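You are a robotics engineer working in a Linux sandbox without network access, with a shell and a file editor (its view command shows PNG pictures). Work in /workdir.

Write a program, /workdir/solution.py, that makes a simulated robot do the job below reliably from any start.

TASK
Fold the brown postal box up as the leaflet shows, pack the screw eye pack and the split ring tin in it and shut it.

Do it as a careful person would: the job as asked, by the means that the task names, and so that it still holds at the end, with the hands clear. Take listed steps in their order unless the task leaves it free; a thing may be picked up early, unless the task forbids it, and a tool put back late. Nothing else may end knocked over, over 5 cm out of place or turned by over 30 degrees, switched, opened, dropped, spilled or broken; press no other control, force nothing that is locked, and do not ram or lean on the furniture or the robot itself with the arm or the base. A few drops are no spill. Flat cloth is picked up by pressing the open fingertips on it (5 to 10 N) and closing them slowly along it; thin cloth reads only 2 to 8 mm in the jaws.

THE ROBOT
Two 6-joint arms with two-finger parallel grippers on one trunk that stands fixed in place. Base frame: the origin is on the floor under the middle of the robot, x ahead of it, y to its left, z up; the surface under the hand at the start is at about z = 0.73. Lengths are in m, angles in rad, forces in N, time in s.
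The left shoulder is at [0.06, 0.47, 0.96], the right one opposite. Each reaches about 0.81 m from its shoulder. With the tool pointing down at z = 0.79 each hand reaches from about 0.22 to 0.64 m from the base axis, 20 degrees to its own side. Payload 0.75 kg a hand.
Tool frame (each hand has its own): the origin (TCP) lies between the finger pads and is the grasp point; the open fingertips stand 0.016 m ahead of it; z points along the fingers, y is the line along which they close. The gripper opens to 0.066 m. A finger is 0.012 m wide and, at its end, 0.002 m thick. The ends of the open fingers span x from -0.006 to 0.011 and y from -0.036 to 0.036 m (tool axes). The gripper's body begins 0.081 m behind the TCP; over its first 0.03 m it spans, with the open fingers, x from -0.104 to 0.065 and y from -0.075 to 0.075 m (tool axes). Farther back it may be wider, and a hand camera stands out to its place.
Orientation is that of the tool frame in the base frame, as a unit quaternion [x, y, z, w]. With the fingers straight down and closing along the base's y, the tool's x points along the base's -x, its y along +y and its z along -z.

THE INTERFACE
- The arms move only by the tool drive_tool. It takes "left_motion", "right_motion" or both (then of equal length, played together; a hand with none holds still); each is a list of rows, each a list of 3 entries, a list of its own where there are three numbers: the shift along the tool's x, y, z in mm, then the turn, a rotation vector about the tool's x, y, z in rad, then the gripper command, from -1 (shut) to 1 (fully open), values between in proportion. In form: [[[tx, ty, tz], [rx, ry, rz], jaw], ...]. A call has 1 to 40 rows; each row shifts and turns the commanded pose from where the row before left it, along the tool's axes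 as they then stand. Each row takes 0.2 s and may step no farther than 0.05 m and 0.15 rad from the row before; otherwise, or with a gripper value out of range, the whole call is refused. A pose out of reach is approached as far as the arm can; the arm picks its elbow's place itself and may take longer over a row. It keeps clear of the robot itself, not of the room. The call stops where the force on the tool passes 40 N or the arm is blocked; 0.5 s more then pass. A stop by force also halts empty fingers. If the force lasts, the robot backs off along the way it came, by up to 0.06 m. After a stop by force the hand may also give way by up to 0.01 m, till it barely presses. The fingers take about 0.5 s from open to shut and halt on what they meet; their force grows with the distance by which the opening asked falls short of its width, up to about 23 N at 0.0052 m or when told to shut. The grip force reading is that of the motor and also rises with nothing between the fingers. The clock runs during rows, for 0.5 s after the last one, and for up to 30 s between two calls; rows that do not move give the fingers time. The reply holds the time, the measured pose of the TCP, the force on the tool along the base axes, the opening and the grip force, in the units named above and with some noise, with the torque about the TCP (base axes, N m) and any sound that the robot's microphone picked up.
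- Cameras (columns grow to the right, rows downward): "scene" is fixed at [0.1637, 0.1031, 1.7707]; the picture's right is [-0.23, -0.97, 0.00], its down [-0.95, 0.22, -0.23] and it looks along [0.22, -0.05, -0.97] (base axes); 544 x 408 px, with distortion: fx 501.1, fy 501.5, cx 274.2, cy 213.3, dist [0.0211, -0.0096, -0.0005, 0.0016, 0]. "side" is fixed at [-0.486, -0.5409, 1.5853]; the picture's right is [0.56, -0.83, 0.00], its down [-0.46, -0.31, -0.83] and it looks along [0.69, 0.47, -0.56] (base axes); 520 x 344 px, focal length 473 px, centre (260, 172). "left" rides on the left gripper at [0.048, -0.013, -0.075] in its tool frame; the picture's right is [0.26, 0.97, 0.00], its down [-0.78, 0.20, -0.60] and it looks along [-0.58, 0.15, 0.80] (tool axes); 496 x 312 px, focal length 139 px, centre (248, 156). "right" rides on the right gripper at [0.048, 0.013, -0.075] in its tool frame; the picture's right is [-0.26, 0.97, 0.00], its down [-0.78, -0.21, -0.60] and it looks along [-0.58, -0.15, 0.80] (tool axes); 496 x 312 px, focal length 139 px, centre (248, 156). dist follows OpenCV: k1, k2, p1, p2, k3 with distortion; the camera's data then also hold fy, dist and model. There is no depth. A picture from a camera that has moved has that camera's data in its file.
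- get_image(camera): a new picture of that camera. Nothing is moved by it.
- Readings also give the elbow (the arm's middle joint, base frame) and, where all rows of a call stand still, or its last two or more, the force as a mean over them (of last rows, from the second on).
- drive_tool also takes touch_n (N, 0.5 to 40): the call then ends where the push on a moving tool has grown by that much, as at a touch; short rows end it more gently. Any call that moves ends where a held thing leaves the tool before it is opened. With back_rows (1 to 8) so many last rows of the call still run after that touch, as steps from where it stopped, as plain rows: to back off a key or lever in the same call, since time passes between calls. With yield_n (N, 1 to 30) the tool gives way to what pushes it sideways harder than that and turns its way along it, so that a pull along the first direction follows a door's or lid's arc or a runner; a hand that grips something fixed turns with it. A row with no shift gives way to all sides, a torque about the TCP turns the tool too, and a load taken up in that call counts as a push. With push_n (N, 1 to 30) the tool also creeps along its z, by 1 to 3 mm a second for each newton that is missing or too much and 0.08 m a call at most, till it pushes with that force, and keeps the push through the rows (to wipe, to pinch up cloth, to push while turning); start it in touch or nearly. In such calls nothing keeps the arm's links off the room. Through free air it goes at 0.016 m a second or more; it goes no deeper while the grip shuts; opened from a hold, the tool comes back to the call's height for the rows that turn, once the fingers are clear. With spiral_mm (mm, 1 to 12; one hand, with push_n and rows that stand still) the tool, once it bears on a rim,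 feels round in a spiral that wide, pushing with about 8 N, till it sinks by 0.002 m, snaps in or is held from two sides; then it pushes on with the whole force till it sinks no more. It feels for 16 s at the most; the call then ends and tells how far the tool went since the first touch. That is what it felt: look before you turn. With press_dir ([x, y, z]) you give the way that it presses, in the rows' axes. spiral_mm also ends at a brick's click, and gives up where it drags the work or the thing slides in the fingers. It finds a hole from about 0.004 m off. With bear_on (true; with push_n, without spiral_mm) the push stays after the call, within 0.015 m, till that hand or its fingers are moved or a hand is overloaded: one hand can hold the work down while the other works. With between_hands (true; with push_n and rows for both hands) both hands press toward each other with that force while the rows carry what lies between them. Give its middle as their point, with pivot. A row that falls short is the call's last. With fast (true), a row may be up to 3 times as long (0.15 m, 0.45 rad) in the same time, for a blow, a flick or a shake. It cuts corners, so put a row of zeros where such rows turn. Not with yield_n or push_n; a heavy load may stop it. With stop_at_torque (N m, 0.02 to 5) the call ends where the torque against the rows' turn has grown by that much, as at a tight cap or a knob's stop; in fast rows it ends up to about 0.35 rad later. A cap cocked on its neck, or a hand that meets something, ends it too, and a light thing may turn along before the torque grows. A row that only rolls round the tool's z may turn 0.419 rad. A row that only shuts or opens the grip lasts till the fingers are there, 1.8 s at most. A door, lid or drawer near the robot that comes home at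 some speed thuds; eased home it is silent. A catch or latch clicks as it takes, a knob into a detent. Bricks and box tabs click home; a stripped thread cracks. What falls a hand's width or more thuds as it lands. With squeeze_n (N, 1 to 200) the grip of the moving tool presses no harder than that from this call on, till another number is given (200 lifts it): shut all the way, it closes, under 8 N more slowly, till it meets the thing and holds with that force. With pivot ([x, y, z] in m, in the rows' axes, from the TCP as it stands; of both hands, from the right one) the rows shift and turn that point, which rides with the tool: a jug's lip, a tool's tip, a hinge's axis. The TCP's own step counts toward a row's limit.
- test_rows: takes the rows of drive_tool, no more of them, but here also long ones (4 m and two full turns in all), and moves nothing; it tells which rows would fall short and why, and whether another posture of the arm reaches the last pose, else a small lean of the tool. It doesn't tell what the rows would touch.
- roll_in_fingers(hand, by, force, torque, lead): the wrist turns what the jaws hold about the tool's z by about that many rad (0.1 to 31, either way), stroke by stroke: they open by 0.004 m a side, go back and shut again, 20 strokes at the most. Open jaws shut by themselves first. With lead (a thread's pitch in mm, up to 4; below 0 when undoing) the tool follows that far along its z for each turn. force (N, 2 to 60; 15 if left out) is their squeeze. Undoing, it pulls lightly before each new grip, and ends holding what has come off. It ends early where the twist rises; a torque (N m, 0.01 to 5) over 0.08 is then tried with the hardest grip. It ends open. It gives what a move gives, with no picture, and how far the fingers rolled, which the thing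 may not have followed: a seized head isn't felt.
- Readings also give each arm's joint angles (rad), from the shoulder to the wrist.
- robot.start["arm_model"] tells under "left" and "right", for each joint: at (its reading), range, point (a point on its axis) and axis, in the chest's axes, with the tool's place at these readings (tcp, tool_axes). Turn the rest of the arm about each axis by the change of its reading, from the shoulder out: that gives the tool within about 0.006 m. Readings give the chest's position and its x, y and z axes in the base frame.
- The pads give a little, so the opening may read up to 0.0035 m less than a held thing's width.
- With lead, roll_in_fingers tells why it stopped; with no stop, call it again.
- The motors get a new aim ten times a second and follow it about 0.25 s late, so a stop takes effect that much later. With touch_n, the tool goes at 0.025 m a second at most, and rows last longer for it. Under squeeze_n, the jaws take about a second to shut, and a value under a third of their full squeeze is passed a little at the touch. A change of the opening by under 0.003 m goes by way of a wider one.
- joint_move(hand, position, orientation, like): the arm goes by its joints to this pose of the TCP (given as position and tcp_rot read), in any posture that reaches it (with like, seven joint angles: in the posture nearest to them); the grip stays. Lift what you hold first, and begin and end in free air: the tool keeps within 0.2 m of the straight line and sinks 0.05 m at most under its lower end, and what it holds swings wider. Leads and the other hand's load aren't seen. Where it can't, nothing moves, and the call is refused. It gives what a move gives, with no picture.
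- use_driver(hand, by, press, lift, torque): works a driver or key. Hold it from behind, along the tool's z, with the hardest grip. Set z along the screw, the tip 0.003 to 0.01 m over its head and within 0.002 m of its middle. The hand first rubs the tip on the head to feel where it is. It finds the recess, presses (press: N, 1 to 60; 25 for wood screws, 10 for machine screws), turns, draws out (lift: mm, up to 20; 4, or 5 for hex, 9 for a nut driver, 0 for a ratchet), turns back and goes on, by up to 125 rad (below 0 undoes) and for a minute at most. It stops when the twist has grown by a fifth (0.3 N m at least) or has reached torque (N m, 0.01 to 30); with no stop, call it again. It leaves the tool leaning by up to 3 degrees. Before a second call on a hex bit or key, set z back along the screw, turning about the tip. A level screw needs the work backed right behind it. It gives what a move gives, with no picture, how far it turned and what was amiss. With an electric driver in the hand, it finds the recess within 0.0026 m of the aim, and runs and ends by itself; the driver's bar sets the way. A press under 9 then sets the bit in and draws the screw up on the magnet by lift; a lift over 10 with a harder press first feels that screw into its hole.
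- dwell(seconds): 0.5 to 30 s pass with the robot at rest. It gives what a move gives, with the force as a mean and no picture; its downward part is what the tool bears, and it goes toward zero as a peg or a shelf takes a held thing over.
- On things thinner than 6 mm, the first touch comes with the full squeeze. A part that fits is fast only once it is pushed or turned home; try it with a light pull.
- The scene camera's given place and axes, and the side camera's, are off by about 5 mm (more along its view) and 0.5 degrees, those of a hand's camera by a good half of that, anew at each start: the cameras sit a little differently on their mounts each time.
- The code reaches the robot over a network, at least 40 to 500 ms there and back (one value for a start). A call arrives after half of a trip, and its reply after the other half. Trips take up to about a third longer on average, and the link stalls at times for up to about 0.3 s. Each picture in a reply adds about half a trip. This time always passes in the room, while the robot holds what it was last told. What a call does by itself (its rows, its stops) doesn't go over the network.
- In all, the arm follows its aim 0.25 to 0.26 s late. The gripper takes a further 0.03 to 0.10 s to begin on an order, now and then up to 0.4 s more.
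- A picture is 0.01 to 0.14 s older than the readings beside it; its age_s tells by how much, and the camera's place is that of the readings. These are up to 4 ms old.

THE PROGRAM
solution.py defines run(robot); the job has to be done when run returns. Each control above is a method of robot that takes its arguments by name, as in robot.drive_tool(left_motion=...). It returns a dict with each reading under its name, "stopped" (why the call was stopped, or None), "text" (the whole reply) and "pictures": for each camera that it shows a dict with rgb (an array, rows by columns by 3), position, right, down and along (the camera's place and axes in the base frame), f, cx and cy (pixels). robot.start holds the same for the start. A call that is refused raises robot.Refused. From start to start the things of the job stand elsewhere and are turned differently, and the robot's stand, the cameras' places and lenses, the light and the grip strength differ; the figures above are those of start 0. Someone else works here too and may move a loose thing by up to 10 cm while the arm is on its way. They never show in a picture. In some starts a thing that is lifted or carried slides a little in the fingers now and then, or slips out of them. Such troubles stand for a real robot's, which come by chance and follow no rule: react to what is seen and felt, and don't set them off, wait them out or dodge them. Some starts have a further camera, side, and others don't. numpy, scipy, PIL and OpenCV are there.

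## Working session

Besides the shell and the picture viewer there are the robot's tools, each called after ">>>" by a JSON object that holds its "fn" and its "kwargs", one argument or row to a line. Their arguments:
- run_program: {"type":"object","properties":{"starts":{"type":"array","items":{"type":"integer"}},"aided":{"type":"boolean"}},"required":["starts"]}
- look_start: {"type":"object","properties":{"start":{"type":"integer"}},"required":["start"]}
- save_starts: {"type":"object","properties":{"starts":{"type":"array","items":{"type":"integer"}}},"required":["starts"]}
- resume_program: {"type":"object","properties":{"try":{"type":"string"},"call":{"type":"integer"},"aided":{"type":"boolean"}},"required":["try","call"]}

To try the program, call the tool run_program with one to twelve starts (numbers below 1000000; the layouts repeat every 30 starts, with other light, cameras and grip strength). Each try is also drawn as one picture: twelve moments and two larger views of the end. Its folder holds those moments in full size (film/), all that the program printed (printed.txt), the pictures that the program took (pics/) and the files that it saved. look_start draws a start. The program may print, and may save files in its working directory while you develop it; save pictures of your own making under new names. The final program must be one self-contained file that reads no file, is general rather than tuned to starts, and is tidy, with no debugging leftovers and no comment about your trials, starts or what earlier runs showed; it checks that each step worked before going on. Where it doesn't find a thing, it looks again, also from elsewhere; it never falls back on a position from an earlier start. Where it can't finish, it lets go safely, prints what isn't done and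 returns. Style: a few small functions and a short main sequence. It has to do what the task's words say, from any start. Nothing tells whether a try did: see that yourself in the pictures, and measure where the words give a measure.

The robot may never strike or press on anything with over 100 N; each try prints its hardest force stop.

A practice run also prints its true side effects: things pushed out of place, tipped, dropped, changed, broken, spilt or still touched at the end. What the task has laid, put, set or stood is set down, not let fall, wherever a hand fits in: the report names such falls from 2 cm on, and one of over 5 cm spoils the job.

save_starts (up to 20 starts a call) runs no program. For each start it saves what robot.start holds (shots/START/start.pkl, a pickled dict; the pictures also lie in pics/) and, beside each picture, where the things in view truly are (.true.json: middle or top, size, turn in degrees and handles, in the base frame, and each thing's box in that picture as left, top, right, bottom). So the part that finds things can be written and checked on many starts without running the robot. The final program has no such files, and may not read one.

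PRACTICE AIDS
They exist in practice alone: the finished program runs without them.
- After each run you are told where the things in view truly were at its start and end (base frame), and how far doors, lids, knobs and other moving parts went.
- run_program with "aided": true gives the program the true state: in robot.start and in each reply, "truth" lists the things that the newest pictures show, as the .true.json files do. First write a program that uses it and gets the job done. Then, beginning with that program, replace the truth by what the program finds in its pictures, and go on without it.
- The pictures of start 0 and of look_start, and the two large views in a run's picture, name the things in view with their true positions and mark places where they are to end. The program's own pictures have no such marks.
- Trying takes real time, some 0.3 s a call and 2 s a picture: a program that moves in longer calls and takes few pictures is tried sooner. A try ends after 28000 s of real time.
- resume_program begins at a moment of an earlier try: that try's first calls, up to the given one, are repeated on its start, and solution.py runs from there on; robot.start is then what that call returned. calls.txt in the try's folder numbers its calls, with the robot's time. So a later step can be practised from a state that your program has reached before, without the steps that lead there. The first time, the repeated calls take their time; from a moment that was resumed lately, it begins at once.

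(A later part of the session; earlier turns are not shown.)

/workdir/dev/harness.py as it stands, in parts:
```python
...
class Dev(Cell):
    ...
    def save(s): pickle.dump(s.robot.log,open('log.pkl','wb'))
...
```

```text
truly, at the start (base frame, m): brown postal box middle [0.296, 0.157, 0.731], turned -158.0 degrees; screw eye pack middle [0.447, 0.468, 0.738], turned 174.0 degrees; brown postal box inside top [0.297, 0.156, 0.733], turned -158.0 degrees; split ring tin middle [0.457, -0.283, 0.738], turned 106.0 degrees; brown postal box left front ear middle [0.378, 0.291, 0.731], turned to -0.0 degrees (shut 90.0, open 0.0); brown postal box inner wall middle [0.235, 0.307, 0.731], turned to -0.0 degrees (shut 90.0, open 0.0); brown postal box wall top middle [0.247, 0.277, 0.731], turned to -0.0 degrees (shut 90.0, open 0.0); brown postal box left side middle [0.413, 0.205, 0.731], turned to -0.0 degrees (shut 90.0, open 0.0); brown postal box front wall middle [0.26, 0.246, 0.731], turned to -0.0 degrees (shut 90.0, open 0.0); brown postal box right lid wing middle [0.263, -0.062, 0.731], turned to 0.0 degrees (shut 90.0, open 0.0); brown postal box lid middle [0.367, -0.016, 0.731], turned to -0.0 degrees (shut 90.0, open 0.0); brown postal box right back ear middle [0.214, 0.024, 0.731], turned to 0.0 degrees (shut 90.0, open 0.0); brown postal box back wall middle [0.332, 0.068, 0.731], turned to -0.0 degrees (shut 90.0, open 0.0); brown postal box lid flap middle [0.399, -0.096, 0.731], turned to -0.0 degrees (shut 90.0, open 0.0); brown postal box left back ear middle [0.448, 0.119, 0.731], turned to 0.0 degrees (shut 90.0, open 0.0); brown postal box right side middle [0.179, 0.11, 0.731], turned to -0.0 degrees (shut 90.0, open 0.0)
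truly, at the end (base frame, m): brown postal box middle [0.365, 0.006, 0.731], turned -179.0 degrees; screw eye pack middle [0.395, 0.003, 0.741], turned 88.0 degrees; brown postal box inside top [0.365, 0.004, 0.733], turned -179.0 degrees; split ring tin middle [0.331, -0.002, 0.741], turned 172.0 degrees; brown postal box wall top middle [0.364, 0.07, 0.791], turned to 89.6 degrees (shut 90.0, open 0.0); brown postal box front wall middle [0.364, 0.073, 0.761], turned to 89.5 degrees (shut 90.0, open 0.0); brown postal box inner wall middle [0.364, 0.066, 0.761], turned to 89.7 degrees (shut 90.0, open 0.0); brown postal box right back ear middle [0.3, -0.059, 0.761], turned to 89.5 degrees (shut 90.0, open 0.0); brown postal box back wall middle [0.367, -0.062, 0.761], turned to 88.0 degrees (shut 90.0, open 0.0); brown postal box lid flap middle [0.364, 0.061, 0.759], turned to 84.8 degrees (shut 90.0, open 0.0); brown postal box left front ear middle [0.431, 0.071, 0.761], turned to 89.6 degrees (shut 90.0, open 0.0); brown postal box left back ear middle [0.434, -0.056, 0.761], turned to 89.5 degrees (shut 90.0, open 0.0); brown postal box lid middle [0.365, -0.001, 0.787], turned to 95.0 degrees (shut 90.0, open 0.0); brown postal box right lid wing middle [0.275, -0.001, 0.765], turned to 93.0 degrees (shut 90.0, open 0.0); brown postal box right side middle [0.269, 0.004, 0.761], turned to 89.8 degrees (shut 90.0, open 0.0); brown postal box left side middle [0.462, 0.008, 0.761], turned to 89.9 degrees (shut 90.0, open 0.0)
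truly, parts that move: brown postal box left front ear turns from 90 (shut) to 0 (open) degrees: -0 at the start, -71.9 to 152 on the way, 89.6 at the end; brown postal box inner wall turns from 90 (shut) to 0 (open) degrees: -0 at the start, -0 to 109.7 on the way, 89.7 at the end; brown postal box wall top turns from 90 (shut) to 0 (open) degrees: -0 at the start, -0.2 to 98 on the way, 89.6 at the end; brown postal box left side turns from 90 (shut) to 0 (open) degrees: -0 at the start, -0 to 159.3 on the way, 89.9 at the end; brown postal box front wall turns from 90 (shut) to 0 (open) degrees: -0 at the start, -0 to 90.4 on the way, 89.5 at the end; brown postal box right lid wing turns from 90 (shut) to 0 (open) degrees: 0 at the start, 0 to 165.6 on the way, 93 at the end; brown postal box lid turns from 90 (shut) to 0 (open) degrees: -0 at the start, -0.2 to 95.1 on the way, 95 at the end; brown postal box right back ear turns from 90 (shut) to 0 (open) degrees: 0 at the start, -67.4 to 156.5 on the way, 89.5 at the end
The box is folded up, packed and shut.

start 167: the program ran to its end; ended at 1055 s after 525 calls; force stops 0; side effects: none; picture: runs/090_start167/film.png
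truly, at the start (base frame, m): brown postal box middle [0.456, -0.148, 0.731], turned -176.0 degrees; screw eye pack middle [0.603, 0.249, 0.738], turned -59.0 degrees; brown postal box inside top [0.456, -0.149, 0.733], turned -176.0 degrees; split ring tin middle [0.592, -0.484, 0.738], turned -175.0 degrees; brown postal box inner wall middle [0.445, 0.013, 0.731], turned to -0.0 degrees (shut 90.0, open 0.0); brown postal box right front ear middle [0.324, -0.064, 0.731], turned to -0.0 degrees (shut 90.0, open 0.0); brown postal box wall top middle [0.447, -0.019, 0.731], turned to -0.0 degrees (shut 90.0, open 0.0); brown postal box right lid wing middle [0.356, -0.345, 0.731], turned to 0.0 degrees (shut 90.0, open 0.0); brown postal box front wall middle [0.45, -0.052, 0.731], turned to -0.0 degrees (shut 90.0, open 0.0); brown postal box lid middle [0.469, -0.335, 0.731], turned to -0.0 degrees (shut 90.0, open 0.0); brown postal box right back ear middle [0.337, -0.249, 0.731], turned to 0.0 degrees (shut 90.0, open 0.0); brown postal box back wall middle [0.463, -0.244, 0.731], turned to -0.0 degrees (shut 90.0, open 0.0); brown postal box lid flap middle [0.475, -0.421, 0.731], turned to -0.0 degrees (shut 90.0, open 0.0); brown postal box right side middle [0.33, -0.156, 0.731], turned to -0.0 degrees (shut 90.0, open 0.0); brown postal box left lid wing middle [0.582, -0.33, 0.731], turned to 0.0 degrees (shut 90.0, open 0.0); brown postal box left back ear middle [0.588, -0.232, 0.731], turned to 0.0 degrees (shut 90.0, open 0.0)
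truly, at the end (base frame, m): brown postal box middle [0.359, 0.007, 0.731], turned -178.0 degrees; screw eye pack middle [0.388, 0.006, 0.741], turned -90.0 degrees; brown postal box inside top [0.359, 0.006, 0.733], turned -178.0 degrees; split ring tin middle [0.323, -0.001, 0.741], turned -82.0 degrees; brown postal box wall top middle [0.356, 0.071, 0.791], turned to 89.8 degrees (shut 90.0, open 0.0); brown postal box front wall middle [0.356, 0.074, 0.761], turned to 89.5 degrees (shut 90.0, open 0.0); brown postal box right front ear middle [0.29, 0.068, 0.761], turned to 89.6 degrees (shut 90.0, open 0.0); brown postal box inner wall middle [0.357, 0.067, 0.761], turned to 89.5 degrees (shut 90.0, open 0.0); brown postal box back wall middle [0.361, -0.06, 0.761], turned to 88.0 degrees (shut 90.0, open 0.0); brown postal box lid flap middle [0.357, 0.063, 0.759], turned to 84.8 degrees (shut 90.0, open 0.0); brown postal box left front ear middle [0.424, 0.073, 0.761], turned to 89.6 degrees (shut 90.0, open 0.0); brown postal box left back ear middle [0.428, -0.054, 0.761], turned to 89.5 degrees (shut 90.0, open 0.0); brown postal box lid middle [0.359, 0.0, 0.787], turned to 95.0 degrees (shut 90.0, open 0.0); brown postal box right lid wing middle [0.268, -0.001, 0.765], turned to 92.4 degrees (shut 90.0, open 0.0); brown postal box right side middle [0.262, 0.004, 0.761], turned to 90.5 degrees (shut 90.0, open 0.0); brown postal box left side middle [0.455, 0.011, 0.761], turned to 89.8 degrees (shut 90.0, open 0.0)
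truly, parts that move: brown postal box inner wall turns from 90 (shut) to 0 (open) degrees: -0 at the start, -0 to 102.4 on the way, 89.5 at the end; brown postal box right front ear turns from 90 (shut) to 0 (open) degrees: -0 at the start, -69.5 to 156.3 on the way, 89.6 at the end; brown postal box wall top turns from 90 (shut) to 0 (open) degrees: -0 at the start, -0.1 to 98.3 on the way, 89.8 at the end; brown postal box right lid wing turns from 90 (shut) to 0 (open) degrees: 0 at the start, 0 to 165.9 on the way, 92.4 at the end; brown postal box front wall turns from 90 (shut) to 0 (open) degrees: -0 at the start, -0.1 to 90.4 on the way, 89.5 at the end; brown postal box lid turns from 90 (shut) to 0 (open) degrees: -0 at the start, -0.3 to 95.1 on the way, 95 at the end; brown postal box right back ear turns from 90 (shut) to 0 (open) degrees: 0 at the start, -69.4 to 155.7 on the way, 89.5 at the end; brown postal box back wall turns from 90 (shut) to 0 (open) degrees: -0 at the start, -0.2 to 90.4 on the way, 88 at the end
The box is folded up, packed and shut.

start 169: the program ran to its end; ended at 1105 s after 518 calls; force stops 0; side effects: none; picture: runs/090_start169/film.png
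truly, at the start (base frame, m): brown postal box middle [0.368, -0.052, 0.731], turned -159.0 degrees; screw eye pack middle [0.452, 0.212, 0.738], turned -67.0 degrees; brown postal box inside top [0.368, -0.054, 0.733], turned -159.0 degrees; split ring tin middle [0.489, -0.52, 0.738], turned -19.0 degrees; brown postal box lid flap middle [0.465, -0.308, 0.731], turned to -0.0 degrees (shut 90.0, open 0.0); brown postal box wall top middle [0.322, 0.068, 0.731], turned to 0.0 degrees (shut 90.0, open 0.0); brown postal box inner wall middle [0.31, 0.099, 0.731], turned to 0.0 degrees (shut 90.0, open 0.0); brown postal box front wall middle [0.333, 0.038, 0.731], turned to -0.0 degrees (shut 90.0, open 0.0); brown postal box right lid wing middle [0.33, -0.271, 0.731], turned to 0.0 degrees (shut 90.0, open 0.0); brown postal box lid middle [0.435, -0.227, 0.731], turned to -0.0 degrees (shut 90.0, open 0.0); brown postal box left front ear middle [0.452, 0.079, 0.731], turned to -0.0 degrees (shut 90.0, open 0.0); brown postal box right front ear middle [0.217, -0.011, 0.731], turned to -0.0 degrees (shut 90.0, open 0.0); brown postal box left side middle [0.486, -0.007, 0.731], turned to -0.0 degrees (shut 90.0, open 0.0); brown postal box left lid wing middle [0.542, -0.189, 0.731], turned to 0.0 degrees (shut 90.0, open 0.0); brown postal box back wall middle [0.402, -0.142, 0.731], turned to -0.0 degrees (shut 90.0, open 0.0); brown postal box right back ear middle [0.283, -0.184, 0.731], turned to 0.0 degrees (shut 90.0, open 0.0)
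truly, at the end (base frame, m): brown postal box middle [0.358, -0.001, 0.731], turned -179.0 degrees; screw eye pack middle [0.388, -0.002, 0.741], turned -88.0 degrees; brown postal box inside top [0.358, -0.003, 0.733], turned -179.0 degrees; split ring tin middle [0.324, -0.008, 0.741], turned 79.0 degrees; brown postal box wall top middle [0.357, 0.062, 0.791], turned to 90.2 degrees (shut 90.0, open 0.0); brown postal box back wall middle [0.359, -0.069, 0.761], turned to 88.0 degrees (shut 90.0, open 0.0); brown postal box right back ear middle [0.292, -0.065, 0.761], turned to 89.5 degrees (shut 90.0, open 0.0); brown postal box front wall middle [0.357, 0.066, 0.761], turned to 89.5 degrees (shut 90.0, open 0.0); brown postal box right front ear middle [0.291, 0.061, 0.761], turned to 89.6 degrees (shut 90.0, open 0.0); brown postal box inner wall middle [0.357, 0.059, 0.761], turned to 89.2 degrees (shut 90.0, open 0.0); brown postal box lid flap middle [0.357, 0.054, 0.759], turned to 84.8 degrees (shut 90.0, open 0.0); brown postal box left back ear middle [0.426, -0.064, 0.761], turned to 89.5 degrees (shut 90.0, open 0.0); brown postal box left front ear middle [0.425, 0.063, 0.761], turned to 89.6 degrees (shut 90.0, open 0.0); brown postal box lid middle [0.358, -0.008, 0.787], turned to 95.0 degrees (shut 90.0, open 0.0); brown postal box right lid wing middle [0.268, -0.007, 0.766], turned to 95.0 degrees (shut 90.0, open 0.0); brown postal box right side middle [0.262, -0.002, 0.761], turned to 90.5 degrees (shut 90.0, open 0.0)
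truly, parts that move: brown postal box lid flap turns from 90 (shut) to 0 (open) degrees: -0 at the start, -0 to 115.8 on the way, 84.8 at the end; brown postal box wall top turns from 90 (shut) to 0 (open) degrees: 0 at the start, -0.2 to 97.4 on the way, 90.2 at the end; brown postal box inner wall turns from 90 (shut) to 0 (open) degrees: 0 at the start, 0 to 104.2 on the way, 89.2 at the end; brown postal box front wall turns from 90 (shut) to 0 (open) degrees: -0 at the start, -0 to 90.2 on the way, 89.5 at the end; brown postal box right lid wing turns from 90 (shut) to 0 (open) degrees: 0 at the start, 0 to 166.9 on the way, 95 at the end; brown postal box lid turns from 90 (shut) to 0 (open) degrees: -0 at the start, -0.3 to 95 on the way, 95 at the end; brown postal box left front ear turns from 90 (shut) to 0 (open) degrees: -0 at the start, -31.5 to 152.6 on the way, 89.6 at the end; brown postal box right front ear turns from 90 (shut) to 0 (open) degrees: -0 at the start, -69.2 to 156.7 on the way, 89.6 at the end
The box is folded up, packed and shut.

start 170: the program ran to its end; ended at 1025 s after 503 calls; force stops 0; side effects: none; picture: runs/090_start170/film.png
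truly, at the start (base frame, m): brown postal box middle [0.361, 0.004, 0.731], turned -160.0 degrees; screw eye pack middle [0.416, 0.246, 0.738], turned 157.0 degrees; brown postal box inside top [0.361, 0.002, 0.733], turned -160.0 degrees; split ring tin middle [0.346, -0.395, 0.738], turned 97.0 degrees; brown postal box right back ear middle [0.275, -0.127, 0.731], turned to 0.0 degrees (shut 90.0, open 0.0); brown postal box right lid wing middle [0.32, -0.214, 0.731], turned to 0.0 degrees (shut 90.0, open 0.0); brown postal box back wall middle [0.394, -0.086, 0.731], turned to -0.0 degrees (shut 90.0, open 0.0); brown postal box lid middle [0.426, -0.172, 0.731], turned to -0.0 degrees (shut 90.0, open 0.0); brown postal box right side middle [0.243, -0.04, 0.731], turned to -0.0 degrees (shut 90.0, open 0.0); brown postal box lid flap middle [0.456, -0.253, 0.731], turned to -0.0 degrees (shut 90.0, open 0.0); brown postal box front wall middle [0.327, 0.094, 0.731], turned to -0.0 degrees (shut 90.0, open 0.0); brown postal box wall top middle [0.316, 0.125, 0.731], turned to -0.0 degrees (shut 90.0, open 0.0); brown postal box right front ear middle [0.211, 0.047, 0.731], turned to -0.0 degrees (shut 90.0, open 0.0); brown postal box inner wall middle [0.305, 0.156, 0.731], turned to -0.0 degrees (shut 90.0, open 0.0); brown postal box left lid wing middle [0.534, -0.135, 0.731], turned to 0.0 degrees (shut 90.0, open 0.0); brown postal box left back ear middle [0.511, -0.039, 0.731], turned to 0.0 degrees (shut 90.0, open 0.0)
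truly, at the end (base frame, m): brown postal box middle [0.363, -0.003, 0.731], turned -179.0 degrees; screw eye pack middle [0.396, -0.005, 0.741], turned 89.0 degrees; brown postal box inside top [0.363, -0.004, 0.733], turned -179.0 degrees; split ring tin middle [0.331, -0.01, 0.741], turned 172.0 degrees; brown postal box wall top middle [0.362, 0.061, 0.791], turned to 89.9 degrees (shut 90.0, open 0.0); brown postal box right back ear middle [0.296, -0.067, 0.761], turned to 89.5 degrees (shut 90.0, open 0.0); brown postal box back wall middle [0.364, -0.07, 0.761], turned to 88.0 degrees (shut 90.0, open 0.0); brown postal box front wall middle [0.361, 0.064, 0.761], turned to 89.5 degrees (shut 90.0, open 0.0); brown postal box right front ear middle [0.294, 0.06, 0.761], turned to 89.6 degrees (shut 90.0, open 0.0); brown postal box inner wall middle [0.362, 0.057, 0.761], turned to 89.4 degrees (shut 90.0, open 0.0); brown postal box lid flap middle [0.362, 0.053, 0.759], turned to 84.8 degrees (shut 90.0, open 0.0); brown postal box left back ear middle [0.431, -0.065, 0.761], turned to 89.5 degrees (shut 90.0, open 0.0); brown postal box left front ear middle [0.429, 0.062, 0.761], turned to 89.6 degrees (shut 90.0, open 0.0); brown postal box lid middle [0.363, -0.01, 0.787], turned to 95.0 degrees (shut 90.0, open 0.0); brown postal box right lid wing middle [0.272, -0.009, 0.765], turned to 94.6 degrees (shut 90.0, open 0.0); brown postal box right side middle [0.266, -0.004, 0.761], turned to 89.8 degrees (shut 90.0, open 0.0)
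truly, parts that move: brown postal box right back ear turns from 90 (shut) to 0 (open) degrees: 0 at the start, -68.4 to 155.3 on the way, 89.5 at the end; brown postal box right lid wing turns from 90 (shut) to 0 (open) degrees: 0 at the start, 0 to 167.6 on the way, 94.6 at the end; brown postal box back wall turns from 90 (shut) to 0 (open) degrees: -0 at the start, -0.2 to 90.4 on the way, 88 at the end; brown postal box lid turns from 90 (shut) to 0 (open) degrees: -0 at the start, -0.3 to 95 on the way, 95 at the end; brown postal box right side turns from 90 (shut) to 0 (open) degrees: -0 at the start, -0 to 158.4 on the way, 89.8 at the end; brown postal box lid flap turns from 90 (shut) to 0 (open) degrees: -0 at the start, -0 to 111.4 on the way, 84.8 at the end; brown postal box front wall turns from 90 (shut) to 0 (open) degrees: -0 at the start, -0.1 to 90.4 on the way, 89.5 at the end; brown postal box wall top turns from 90 (shut) to 0 (open) degrees: -0 at the start, -0.1 to 98 on the way, 89.9 at the end
The box is folded up, packed and shut.

start 172: the program ran to its end; ended at 1175 s after 535 calls; force stops 0; side effects: none; picture: runs/090_start172/film.png
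truly, at the start (base frame, m): brown postal box middle [0.383, -0.065, 0.731], turned -165.0 degrees; screw eye pack middle [0.539, 0.36, 0.738], turned 12.0 degrees; brown postal box inside top [0.383, -0.066, 0.733], turned -165.0 degrees; split ring tin middle [0.407, -0.507, 0.738], turned -11.0 degrees; brown postal box wall top middle [0.35, 0.06, 0.731], turned to -0.0 degrees (shut 90.0, open 0.0); brown postal box inner wall middle [0.342, 0.092, 0.731], turned to -0.0 degrees (shut 90.0, open 0.0); brown postal box front wall middle [0.358, 0.028, 0.731], turned to -0.0 degrees (shut 90.0, open 0.0); brown postal box right lid wing middle [0.321, -0.278, 0.731], turned to 0.0 degrees (shut 90.0, open 0.0); brown postal box lid middle [0.43, -0.246, 0.731], turned to -0.0 degrees (shut 90.0, open 0.0); brown postal box lid flap middle [0.452, -0.329, 0.731], turned to -0.0 degrees (shut 90.0, open 0.0); brown postal box right front ear middle [0.237, -0.007, 0.731], turned to -0.0 degrees (shut 90.0, open 0.0); brown postal box left front ear middle [0.481, 0.057, 0.731], turned to -0.0 degrees (shut 90.0, open 0.0); brown postal box back wall middle [0.407, -0.158, 0.731], turned to -0.0 degrees (shut 90.0, open 0.0); brown postal box right back ear middle [0.284, -0.186, 0.731], turned to 0.0 degrees (shut 90.0, open 0.0); brown postal box right side middle [0.261, -0.097, 0.731], turned to -0.0 degrees (shut 90.0, open 0.0); brown postal box left side middle [0.505, -0.033, 0.731], turned to -0.0 degrees (shut 90.0, open 0.0)
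truly, at the end (base frame, m): brown postal box middle [0.36, -0.001, 0.731], turned -180.0 degrees; screw eye pack middle [0.39, -0.002, 0.741], turned -92.0 degrees; brown postal box inside top [0.36, -0.003, 0.733], turned -180.0 degrees; split ring tin middle [0.325, -0.006, 0.741], turned 85.0 degrees; brown postal box wall top middle [0.36, 0.063, 0.791], turned to 89.6 degrees (shut 90.0, open 0.0); brown postal box right back ear middle [0.293, -0.065, 0.761], turned to 89.5 degrees (shut 90.0, open 0.0); brown postal box back wall middle [0.361, -0.068, 0.761], turned to 88.0 degrees (shut 90.0, open 0.0); brown postal box front wall middle [0.36, 0.066, 0.761], turned to 89.5 degrees (shut 90.0, open 0.0); brown postal box right front ear middle [0.293, 0.062, 0.761], turned to 89.6 degrees (shut 90.0, open 0.0); brown postal box inner wall middle [0.36, 0.059, 0.761], turned to 89.7 degrees (shut 90.0, open 0.0); brown postal box lid flap middle [0.36, 0.054, 0.759], turned to 84.8 degrees (shut 90.0, open 0.0); brown postal box left back ear middle [0.428, -0.064, 0.761], turned to 89.5 degrees (shut 90.0, open 0.0); brown postal box left front ear middle [0.427, 0.063, 0.761], turned to 89.6 degrees (shut 90.0, open 0.0); brown postal box lid middle [0.36, -0.008, 0.787], turned to 95.0 degrees (shut 90.0, open 0.0); brown postal box right lid wing middle [0.27, -0.006, 0.765], turned to 94.0 degrees (shut 90.0, open 0.0); brown postal box right side middle [0.264, -0.001, 0.761], turned to 89.8 degrees (shut 90.0, open 0.0)
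truly, parts that move: brown postal box wall top turns from 90 (shut) to 0 (open) degrees: -0 at the start, -0.3 to 97.9 on the way, 89.6 at the end; brown postal box inner wall turns from 90 (shut) to 0 (open) degrees: -0 at the start, -0 to 109.8 on the way, 89.7 at the end; brown postal box front wall turns from 90 (shut) to 0 (open) degrees: -0 at the start, -0 to 90.4 on the way, 89.5 at the end; brown postal box right lid wing turns from 90 (shut) to 0 (open) degrees: 0 at the start, 0 to 165.7 on the way, 94 at the end; brown postal box lid turns from 90 (shut) to 0 (open) degrees: -0 at the start, -0.3 to 95 on the way, 95 at the end; brown postal box lid flap turns from 90 (shut) to 0 (open) degrees: -0 at the start, -0 to 118.7 on the way, 84.8 at the end; brown postal box right front ear turns from 90 (shut) to 0 (open) degrees: -0 at the start, -70 to 156.3 on the way, 89.6 at the end; brown postal box left front ear turns from 90 (shut) to 0 (open) degrees: -0 at the start, -33 to 151.1 on the way, 89.6 at the end
The box is folded up, packed and shut.

start 185: the program ran to its end; ended at 1192 s after 541 calls; force stops 0; side effects: none; picture: runs/090_start185/film.png
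truly, at the start (base frame, m): brown postal box middle [0.357, 0.07, 0.731], turned 168.0 degrees; screw eye pack middle [0.509, 0.51, 0.738], turned 95.0 degrees; brown postal box inside top [0.357, 0.068, 0.733], turned 168.0 degrees; split ring tin middle [0.528, -0.2, 0.738], turned -164.0 degrees; brown postal box back wall middle [0.338, -0.025, 0.731], turned to -0.0 degrees (shut 90.0, open 0.0); brown postal box lid middle [0.319, -0.114, 0.731], turned to -0.0 degrees (shut 90.0, open 0.0); brown postal box inner wall middle [0.39, 0.228, 0.731], turned to -0.0 degrees (shut 90.0, open 0.0); brown postal box left back ear middle [0.462, -0.047, 0.731], turned to 0.0 degrees (shut 90.0, open 0.0); brown postal box left lid wing middle [0.43, -0.14, 0.731], turned to 0.0 degrees (shut 90.0, open 0.0); brown postal box wall top middle [0.384, 0.196, 0.731], turned to -0.0 degrees (shut 90.0, open 0.0); brown postal box right back ear middle [0.215, 0.005, 0.731], turned to 0.0 degrees (shut 90.0, open 0.0); brown postal box right lid wing middle [0.207, -0.094, 0.731], turned to 0.0 degrees (shut 90.0, open 0.0); brown postal box left side middle [0.481, 0.044, 0.731], turned to -0.0 degrees (shut 90.0, open 0.0); brown postal box lid flap middle [0.301, -0.198, 0.731], turned to -0.0 degrees (shut 90.0, open 0.0); brown postal box front wall middle [0.377, 0.164, 0.731], turned to -0.0 degrees (shut 90.0, open 0.0); brown postal box right side middle [0.234, 0.095, 0.731], turned to -0.0 degrees (shut 90.0, open 0.0)
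truly, at the end (base frame, m): brown postal box middle [0.362, 0.007, 0.731], turned -179.0 degrees; screw eye pack middle [0.396, -0.002, 0.741], turned 90.0 degrees; brown postal box inside top [0.362, 0.005, 0.733], turned -179.0 degrees; split ring tin middle [0.327, -0.002, 0.741], turned -100.0 degrees; brown postal box wall top middle [0.361, 0.07, 0.791], turned to 89.6 degrees (shut 90.0, open 0.0); brown postal box front wall middle [0.361, 0.073, 0.761], turned to 89.5 degrees (shut 90.0, open 0.0); brown postal box right front ear middle [0.294, 0.069, 0.761], turned to 89.6 degrees (shut 90.0, open 0.0); brown postal box inner wall middle [0.361, 0.066, 0.761], turned to 89.7 degrees (shut 90.0, open 0.0); brown postal box lid flap middle [0.361, 0.062, 0.759], turned to 84.8 degrees (shut 90.0, open 0.0); brown postal box right back ear middle [0.295, -0.058, 0.761], turned to 89.5 degrees (shut 90.0, open 0.0); brown postal box back wall middle [0.362, -0.061, 0.761], turned to 88.0 degrees (shut 90.0, open 0.0); brown postal box left front ear middle [0.428, 0.071, 0.761], turned to 89.6 degrees (shut 90.0, open 0.0); brown postal box left back ear middle [0.43, -0.056, 0.761], turned to 89.5 degrees (shut 90.0, open 0.0); brown postal box lid middle [0.362, 0.0, 0.787], turned to 95.0 degrees (shut 90.0, open 0.0); brown postal box right side middle [0.265, 0.005, 0.761], turned to 89.8 degrees (shut 90.0, open 0.0); brown postal box right lid wing middle [0.271, 0.0, 0.765], turned to 94.4 degrees (shut 90.0, open 0.0)
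truly, parts that move: brown postal box back wall turns from 90 (shut) to 0 (open) degrees: -0 at the start, -0.2 to 90.4 on the way, 88 at the end; brown postal box lid turns from 90 (shut) to 0 (open) degrees: -0 at the start, -0.3 to 95 on the way, 95 at the end; brown postal box inner wall turns from 90 (shut) to 0 (open) degrees: -0 at the start, -0 to 104.2 on the way, 89.7 at the end; brown postal box left back ear turns from 90 (shut) to 0 (open) degrees: 0 at the start, -28 to 152.9 on the way, 89.5 at the end; brown postal box left lid wing turns from 90 (shut) to 0 (open) degrees: 0 at the start, 0 to 167.5 on the way, 96.9 at the end; brown postal box wall top turns from 90 (shut) to 0 (open) degrees: -0 at the start, -0.1 to 98.1 on the way, 89.6 at the end; brown postal box right back ear turns from 90 (shut) to 0 (open) degrees: 0 at the start, -68 to 155.1 on the way, 89.5 at the end; brown postal box right lid wing turns from 90 (shut) to 0 (open) degrees: 0 at the start, 0 to 166.4 on the way, 94.4 at the end
Trying to fold up the far side: the far side does not come off the table.
The box is folded up, packed and shut.

start 189: the program ran to its end; ended at 1089 s after 514 calls; force stops 0; side effects: none; picture: runs/090_start189/film.png
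truly, at the start (base frame, m): brown postal box middle [0.456, 0.118, 0.731], turned 165.0 degrees; screw eye pack middle [0.575, 0.368, 0.738], turned 87.0 degrees; brown postal box inside top [0.455, 0.117, 0.733], turned 165.0 degrees; split ring tin middle [0.418, -0.326, 0.738], turned 156.0 degrees; brown postal box right side middle [0.334, 0.151, 0.731], turned to -0.0 degrees (shut 90.0, open 0.0); brown postal box right front ear middle [0.358, 0.24, 0.731], turned to -0.0 degrees (shut 90.0, open 0.0); brown postal box right back ear middle [0.31, 0.061, 0.731], turned to 0.0 degrees (shut 90.0, open 0.0); brown postal box right lid wing middle [0.297, -0.036, 0.731], turned to 0.0 degrees (shut 90.0, open 0.0); brown postal box front wall middle [0.48, 0.211, 0.731], turned to -0.0 degrees (shut 90.0, open 0.0); brown postal box back wall middle [0.431, 0.025, 0.731], turned to -0.0 degrees (shut 90.0, open 0.0); brown postal box lid middle [0.407, -0.063, 0.731], turned to -0.0 degrees (shut 90.0, open 0.0); brown postal box lid flap middle [0.385, -0.146, 0.731], turned to -0.0 degrees (shut 90.0, open 0.0); brown postal box wall top middle [0.489, 0.243, 0.731], turned to 0.0 degrees (shut 90.0, open 0.0); brown postal box inner wall middle [0.497, 0.274, 0.731], turned to 0.0 degrees (shut 90.0, open 0.0); brown postal box left lid wing middle [0.516, -0.095, 0.731], turned to 0.0 degrees (shut 90.0, open 0.0); brown postal box left side middle [0.577, 0.086, 0.731], turned to -0.0 degrees (shut 90.0, open 0.0)
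truly, at the end (base frame, m): brown postal box middle [0.358, 0.005, 0.731], turned -179.0 degrees; screw eye pack middle [0.39, 0.0, 0.741], turned 91.0 degrees; brown postal box inside top [0.358, 0.003, 0.733], turned -179.0 degrees; split ring tin middle [0.324, -0.005, 0.741], turned -134.0 degrees; brown postal box wall top middle [0.357, 0.068, 0.791], turned to 89.4 degrees (shut 90.0, open 0.0); brown postal box front wall middle [0.357, 0.071, 0.761], turned to 89.5 degrees (shut 90.0, open 0.0); brown postal box right front ear middle [0.29, 0.067, 0.761], turned to 89.6 degrees (shut 90.0, open 0.0); brown postal box inner wall middle [0.357, 0.064, 0.761], turned to 89.9 degrees (shut 90.0, open 0.0); brown postal box right back ear middle [0.292, -0.06, 0.761], turned to 89.5 degrees (shut 90.0, open 0.0); brown postal box back wall middle [0.359, -0.063, 0.761], turned to 88.0 degrees (shut 90.0, open 0.0); brown postal box lid flap middle [0.357, 0.06, 0.759], turned to 84.8 degrees (shut 90.0, open 0.0); brown postal box left front ear middle [0.424, 0.069, 0.761], turned to 89.6 degrees (shut 90.0, open 0.0); brown postal box left back ear middle [0.426, -0.058, 0.761], turned to 89.5 degrees (shut 90.0, open 0.0); brown postal box lid middle [0.358, -0.002, 0.787], turned to 95.0 degrees (shut 90.0, open 0.0); brown postal box right lid wing middle [0.268, -0.002, 0.765], turned to 94.4 degrees (shut 90.0, open 0.0); brown postal box right side middle [0.262, 0.003, 0.761], turned to 89.8 degrees (shut 90.0, open 0.0)
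truly, parts that move: brown postal box right side turns from 90 (shut) to 0 (open) degrees: -0 at the start, -0 to 157.7 on the way, 89.8 at the end; brown postal box right front ear turns from 90 (shut) to 0 (open) degrees: -0 at the start, -67.4 to 155.1 on the way, 89.6 at the end; brown postal box right back ear turns from 90 (shut) to 0 (open) degrees: 0 at the start, -67.4 to 155.3 on the way, 89.5 at the end; brown postal box right lid wing turns from 90 (shut) to 0 (open) degrees: 0 at the start, 0 to 167.1 on the way, 94.4 at the end; brown postal box front wall turns from 90 (shut) to 0 (open) degrees: -0 at the start, -0 to 90.4 on the way, 89.5 at the end; brown postal box back wall turns from 90 (shut) to 0 (open) degrees: -0 at the start, -0.3 to 90.4 on the way, 88 at the end; brown postal box lid turns from 90 (shut) to 0 (open) degrees: -0 at the start, -0.3 to 95 on the way, 95 at the end; brown postal box lid flap turns from 90 (shut) to 0 (open) degrees: -0 at the start, -0 to 116.1 on the way, 84.8 at the end
The box is folded up, packed and shut.
```

View /workdir/runs/090_start160/film.png

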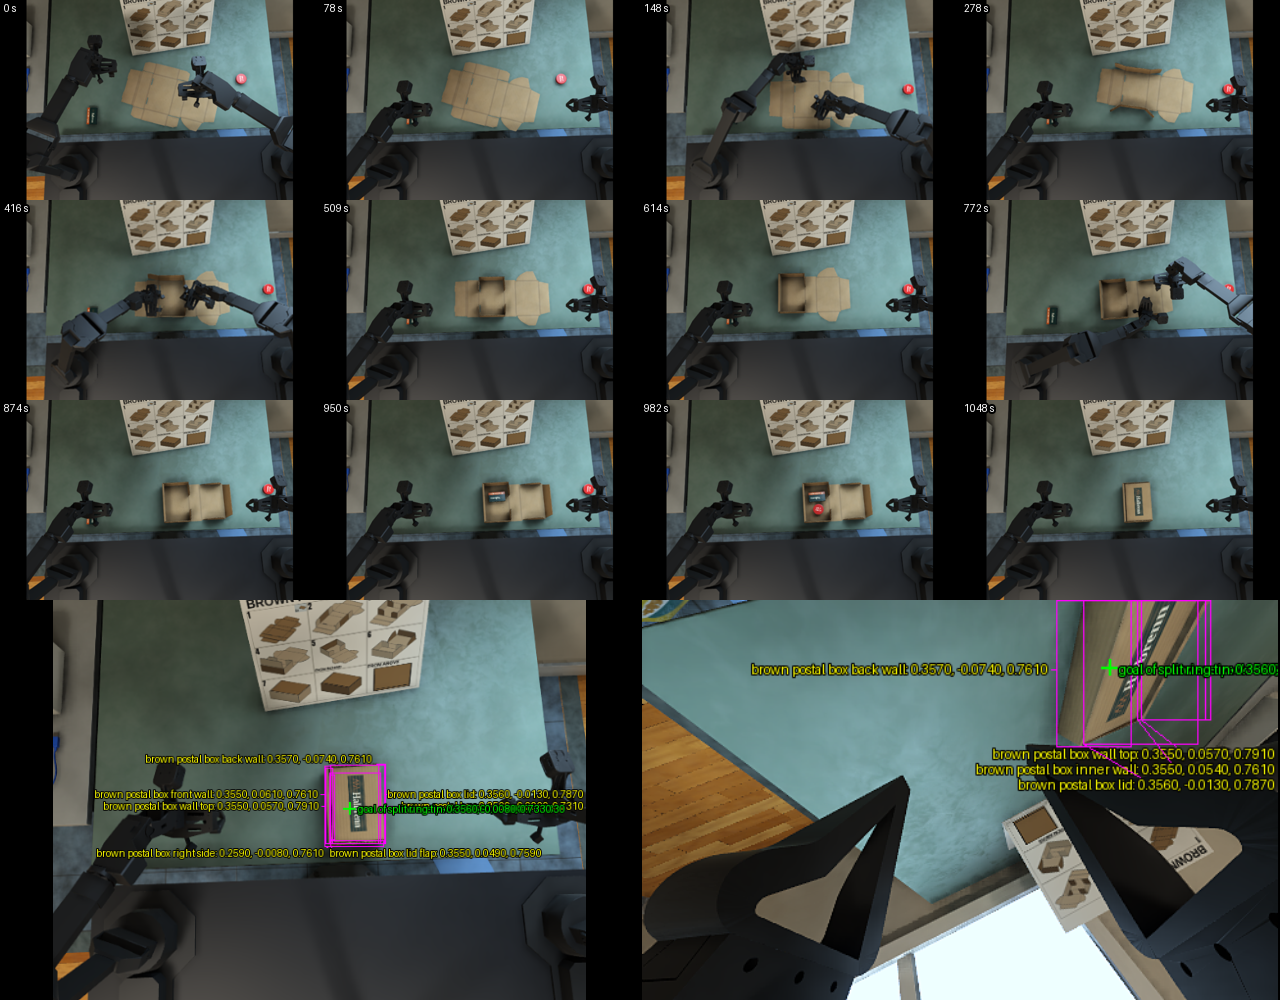

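```bash
cd /workdir; python3 - <<'E'
from PIL import Image
import glob
folder='runs/090_start160'
fs=sorted(glob.glob(folder+'/pics/*_scene.png'));print([f[-13:-10] for f in fs[-10:]])
fs=fs[-6:]
im=Image.new('RGB',(544*3,408*2))
for i,f in enumerate(fs): im.paste(Image.open(f),(544*(i%3),408*(i//3)))
im.save('tmp/s160.png')
E
```

```text
['484', '497', '501', '516', '520', '527', '531', '546', '553', '577']
```

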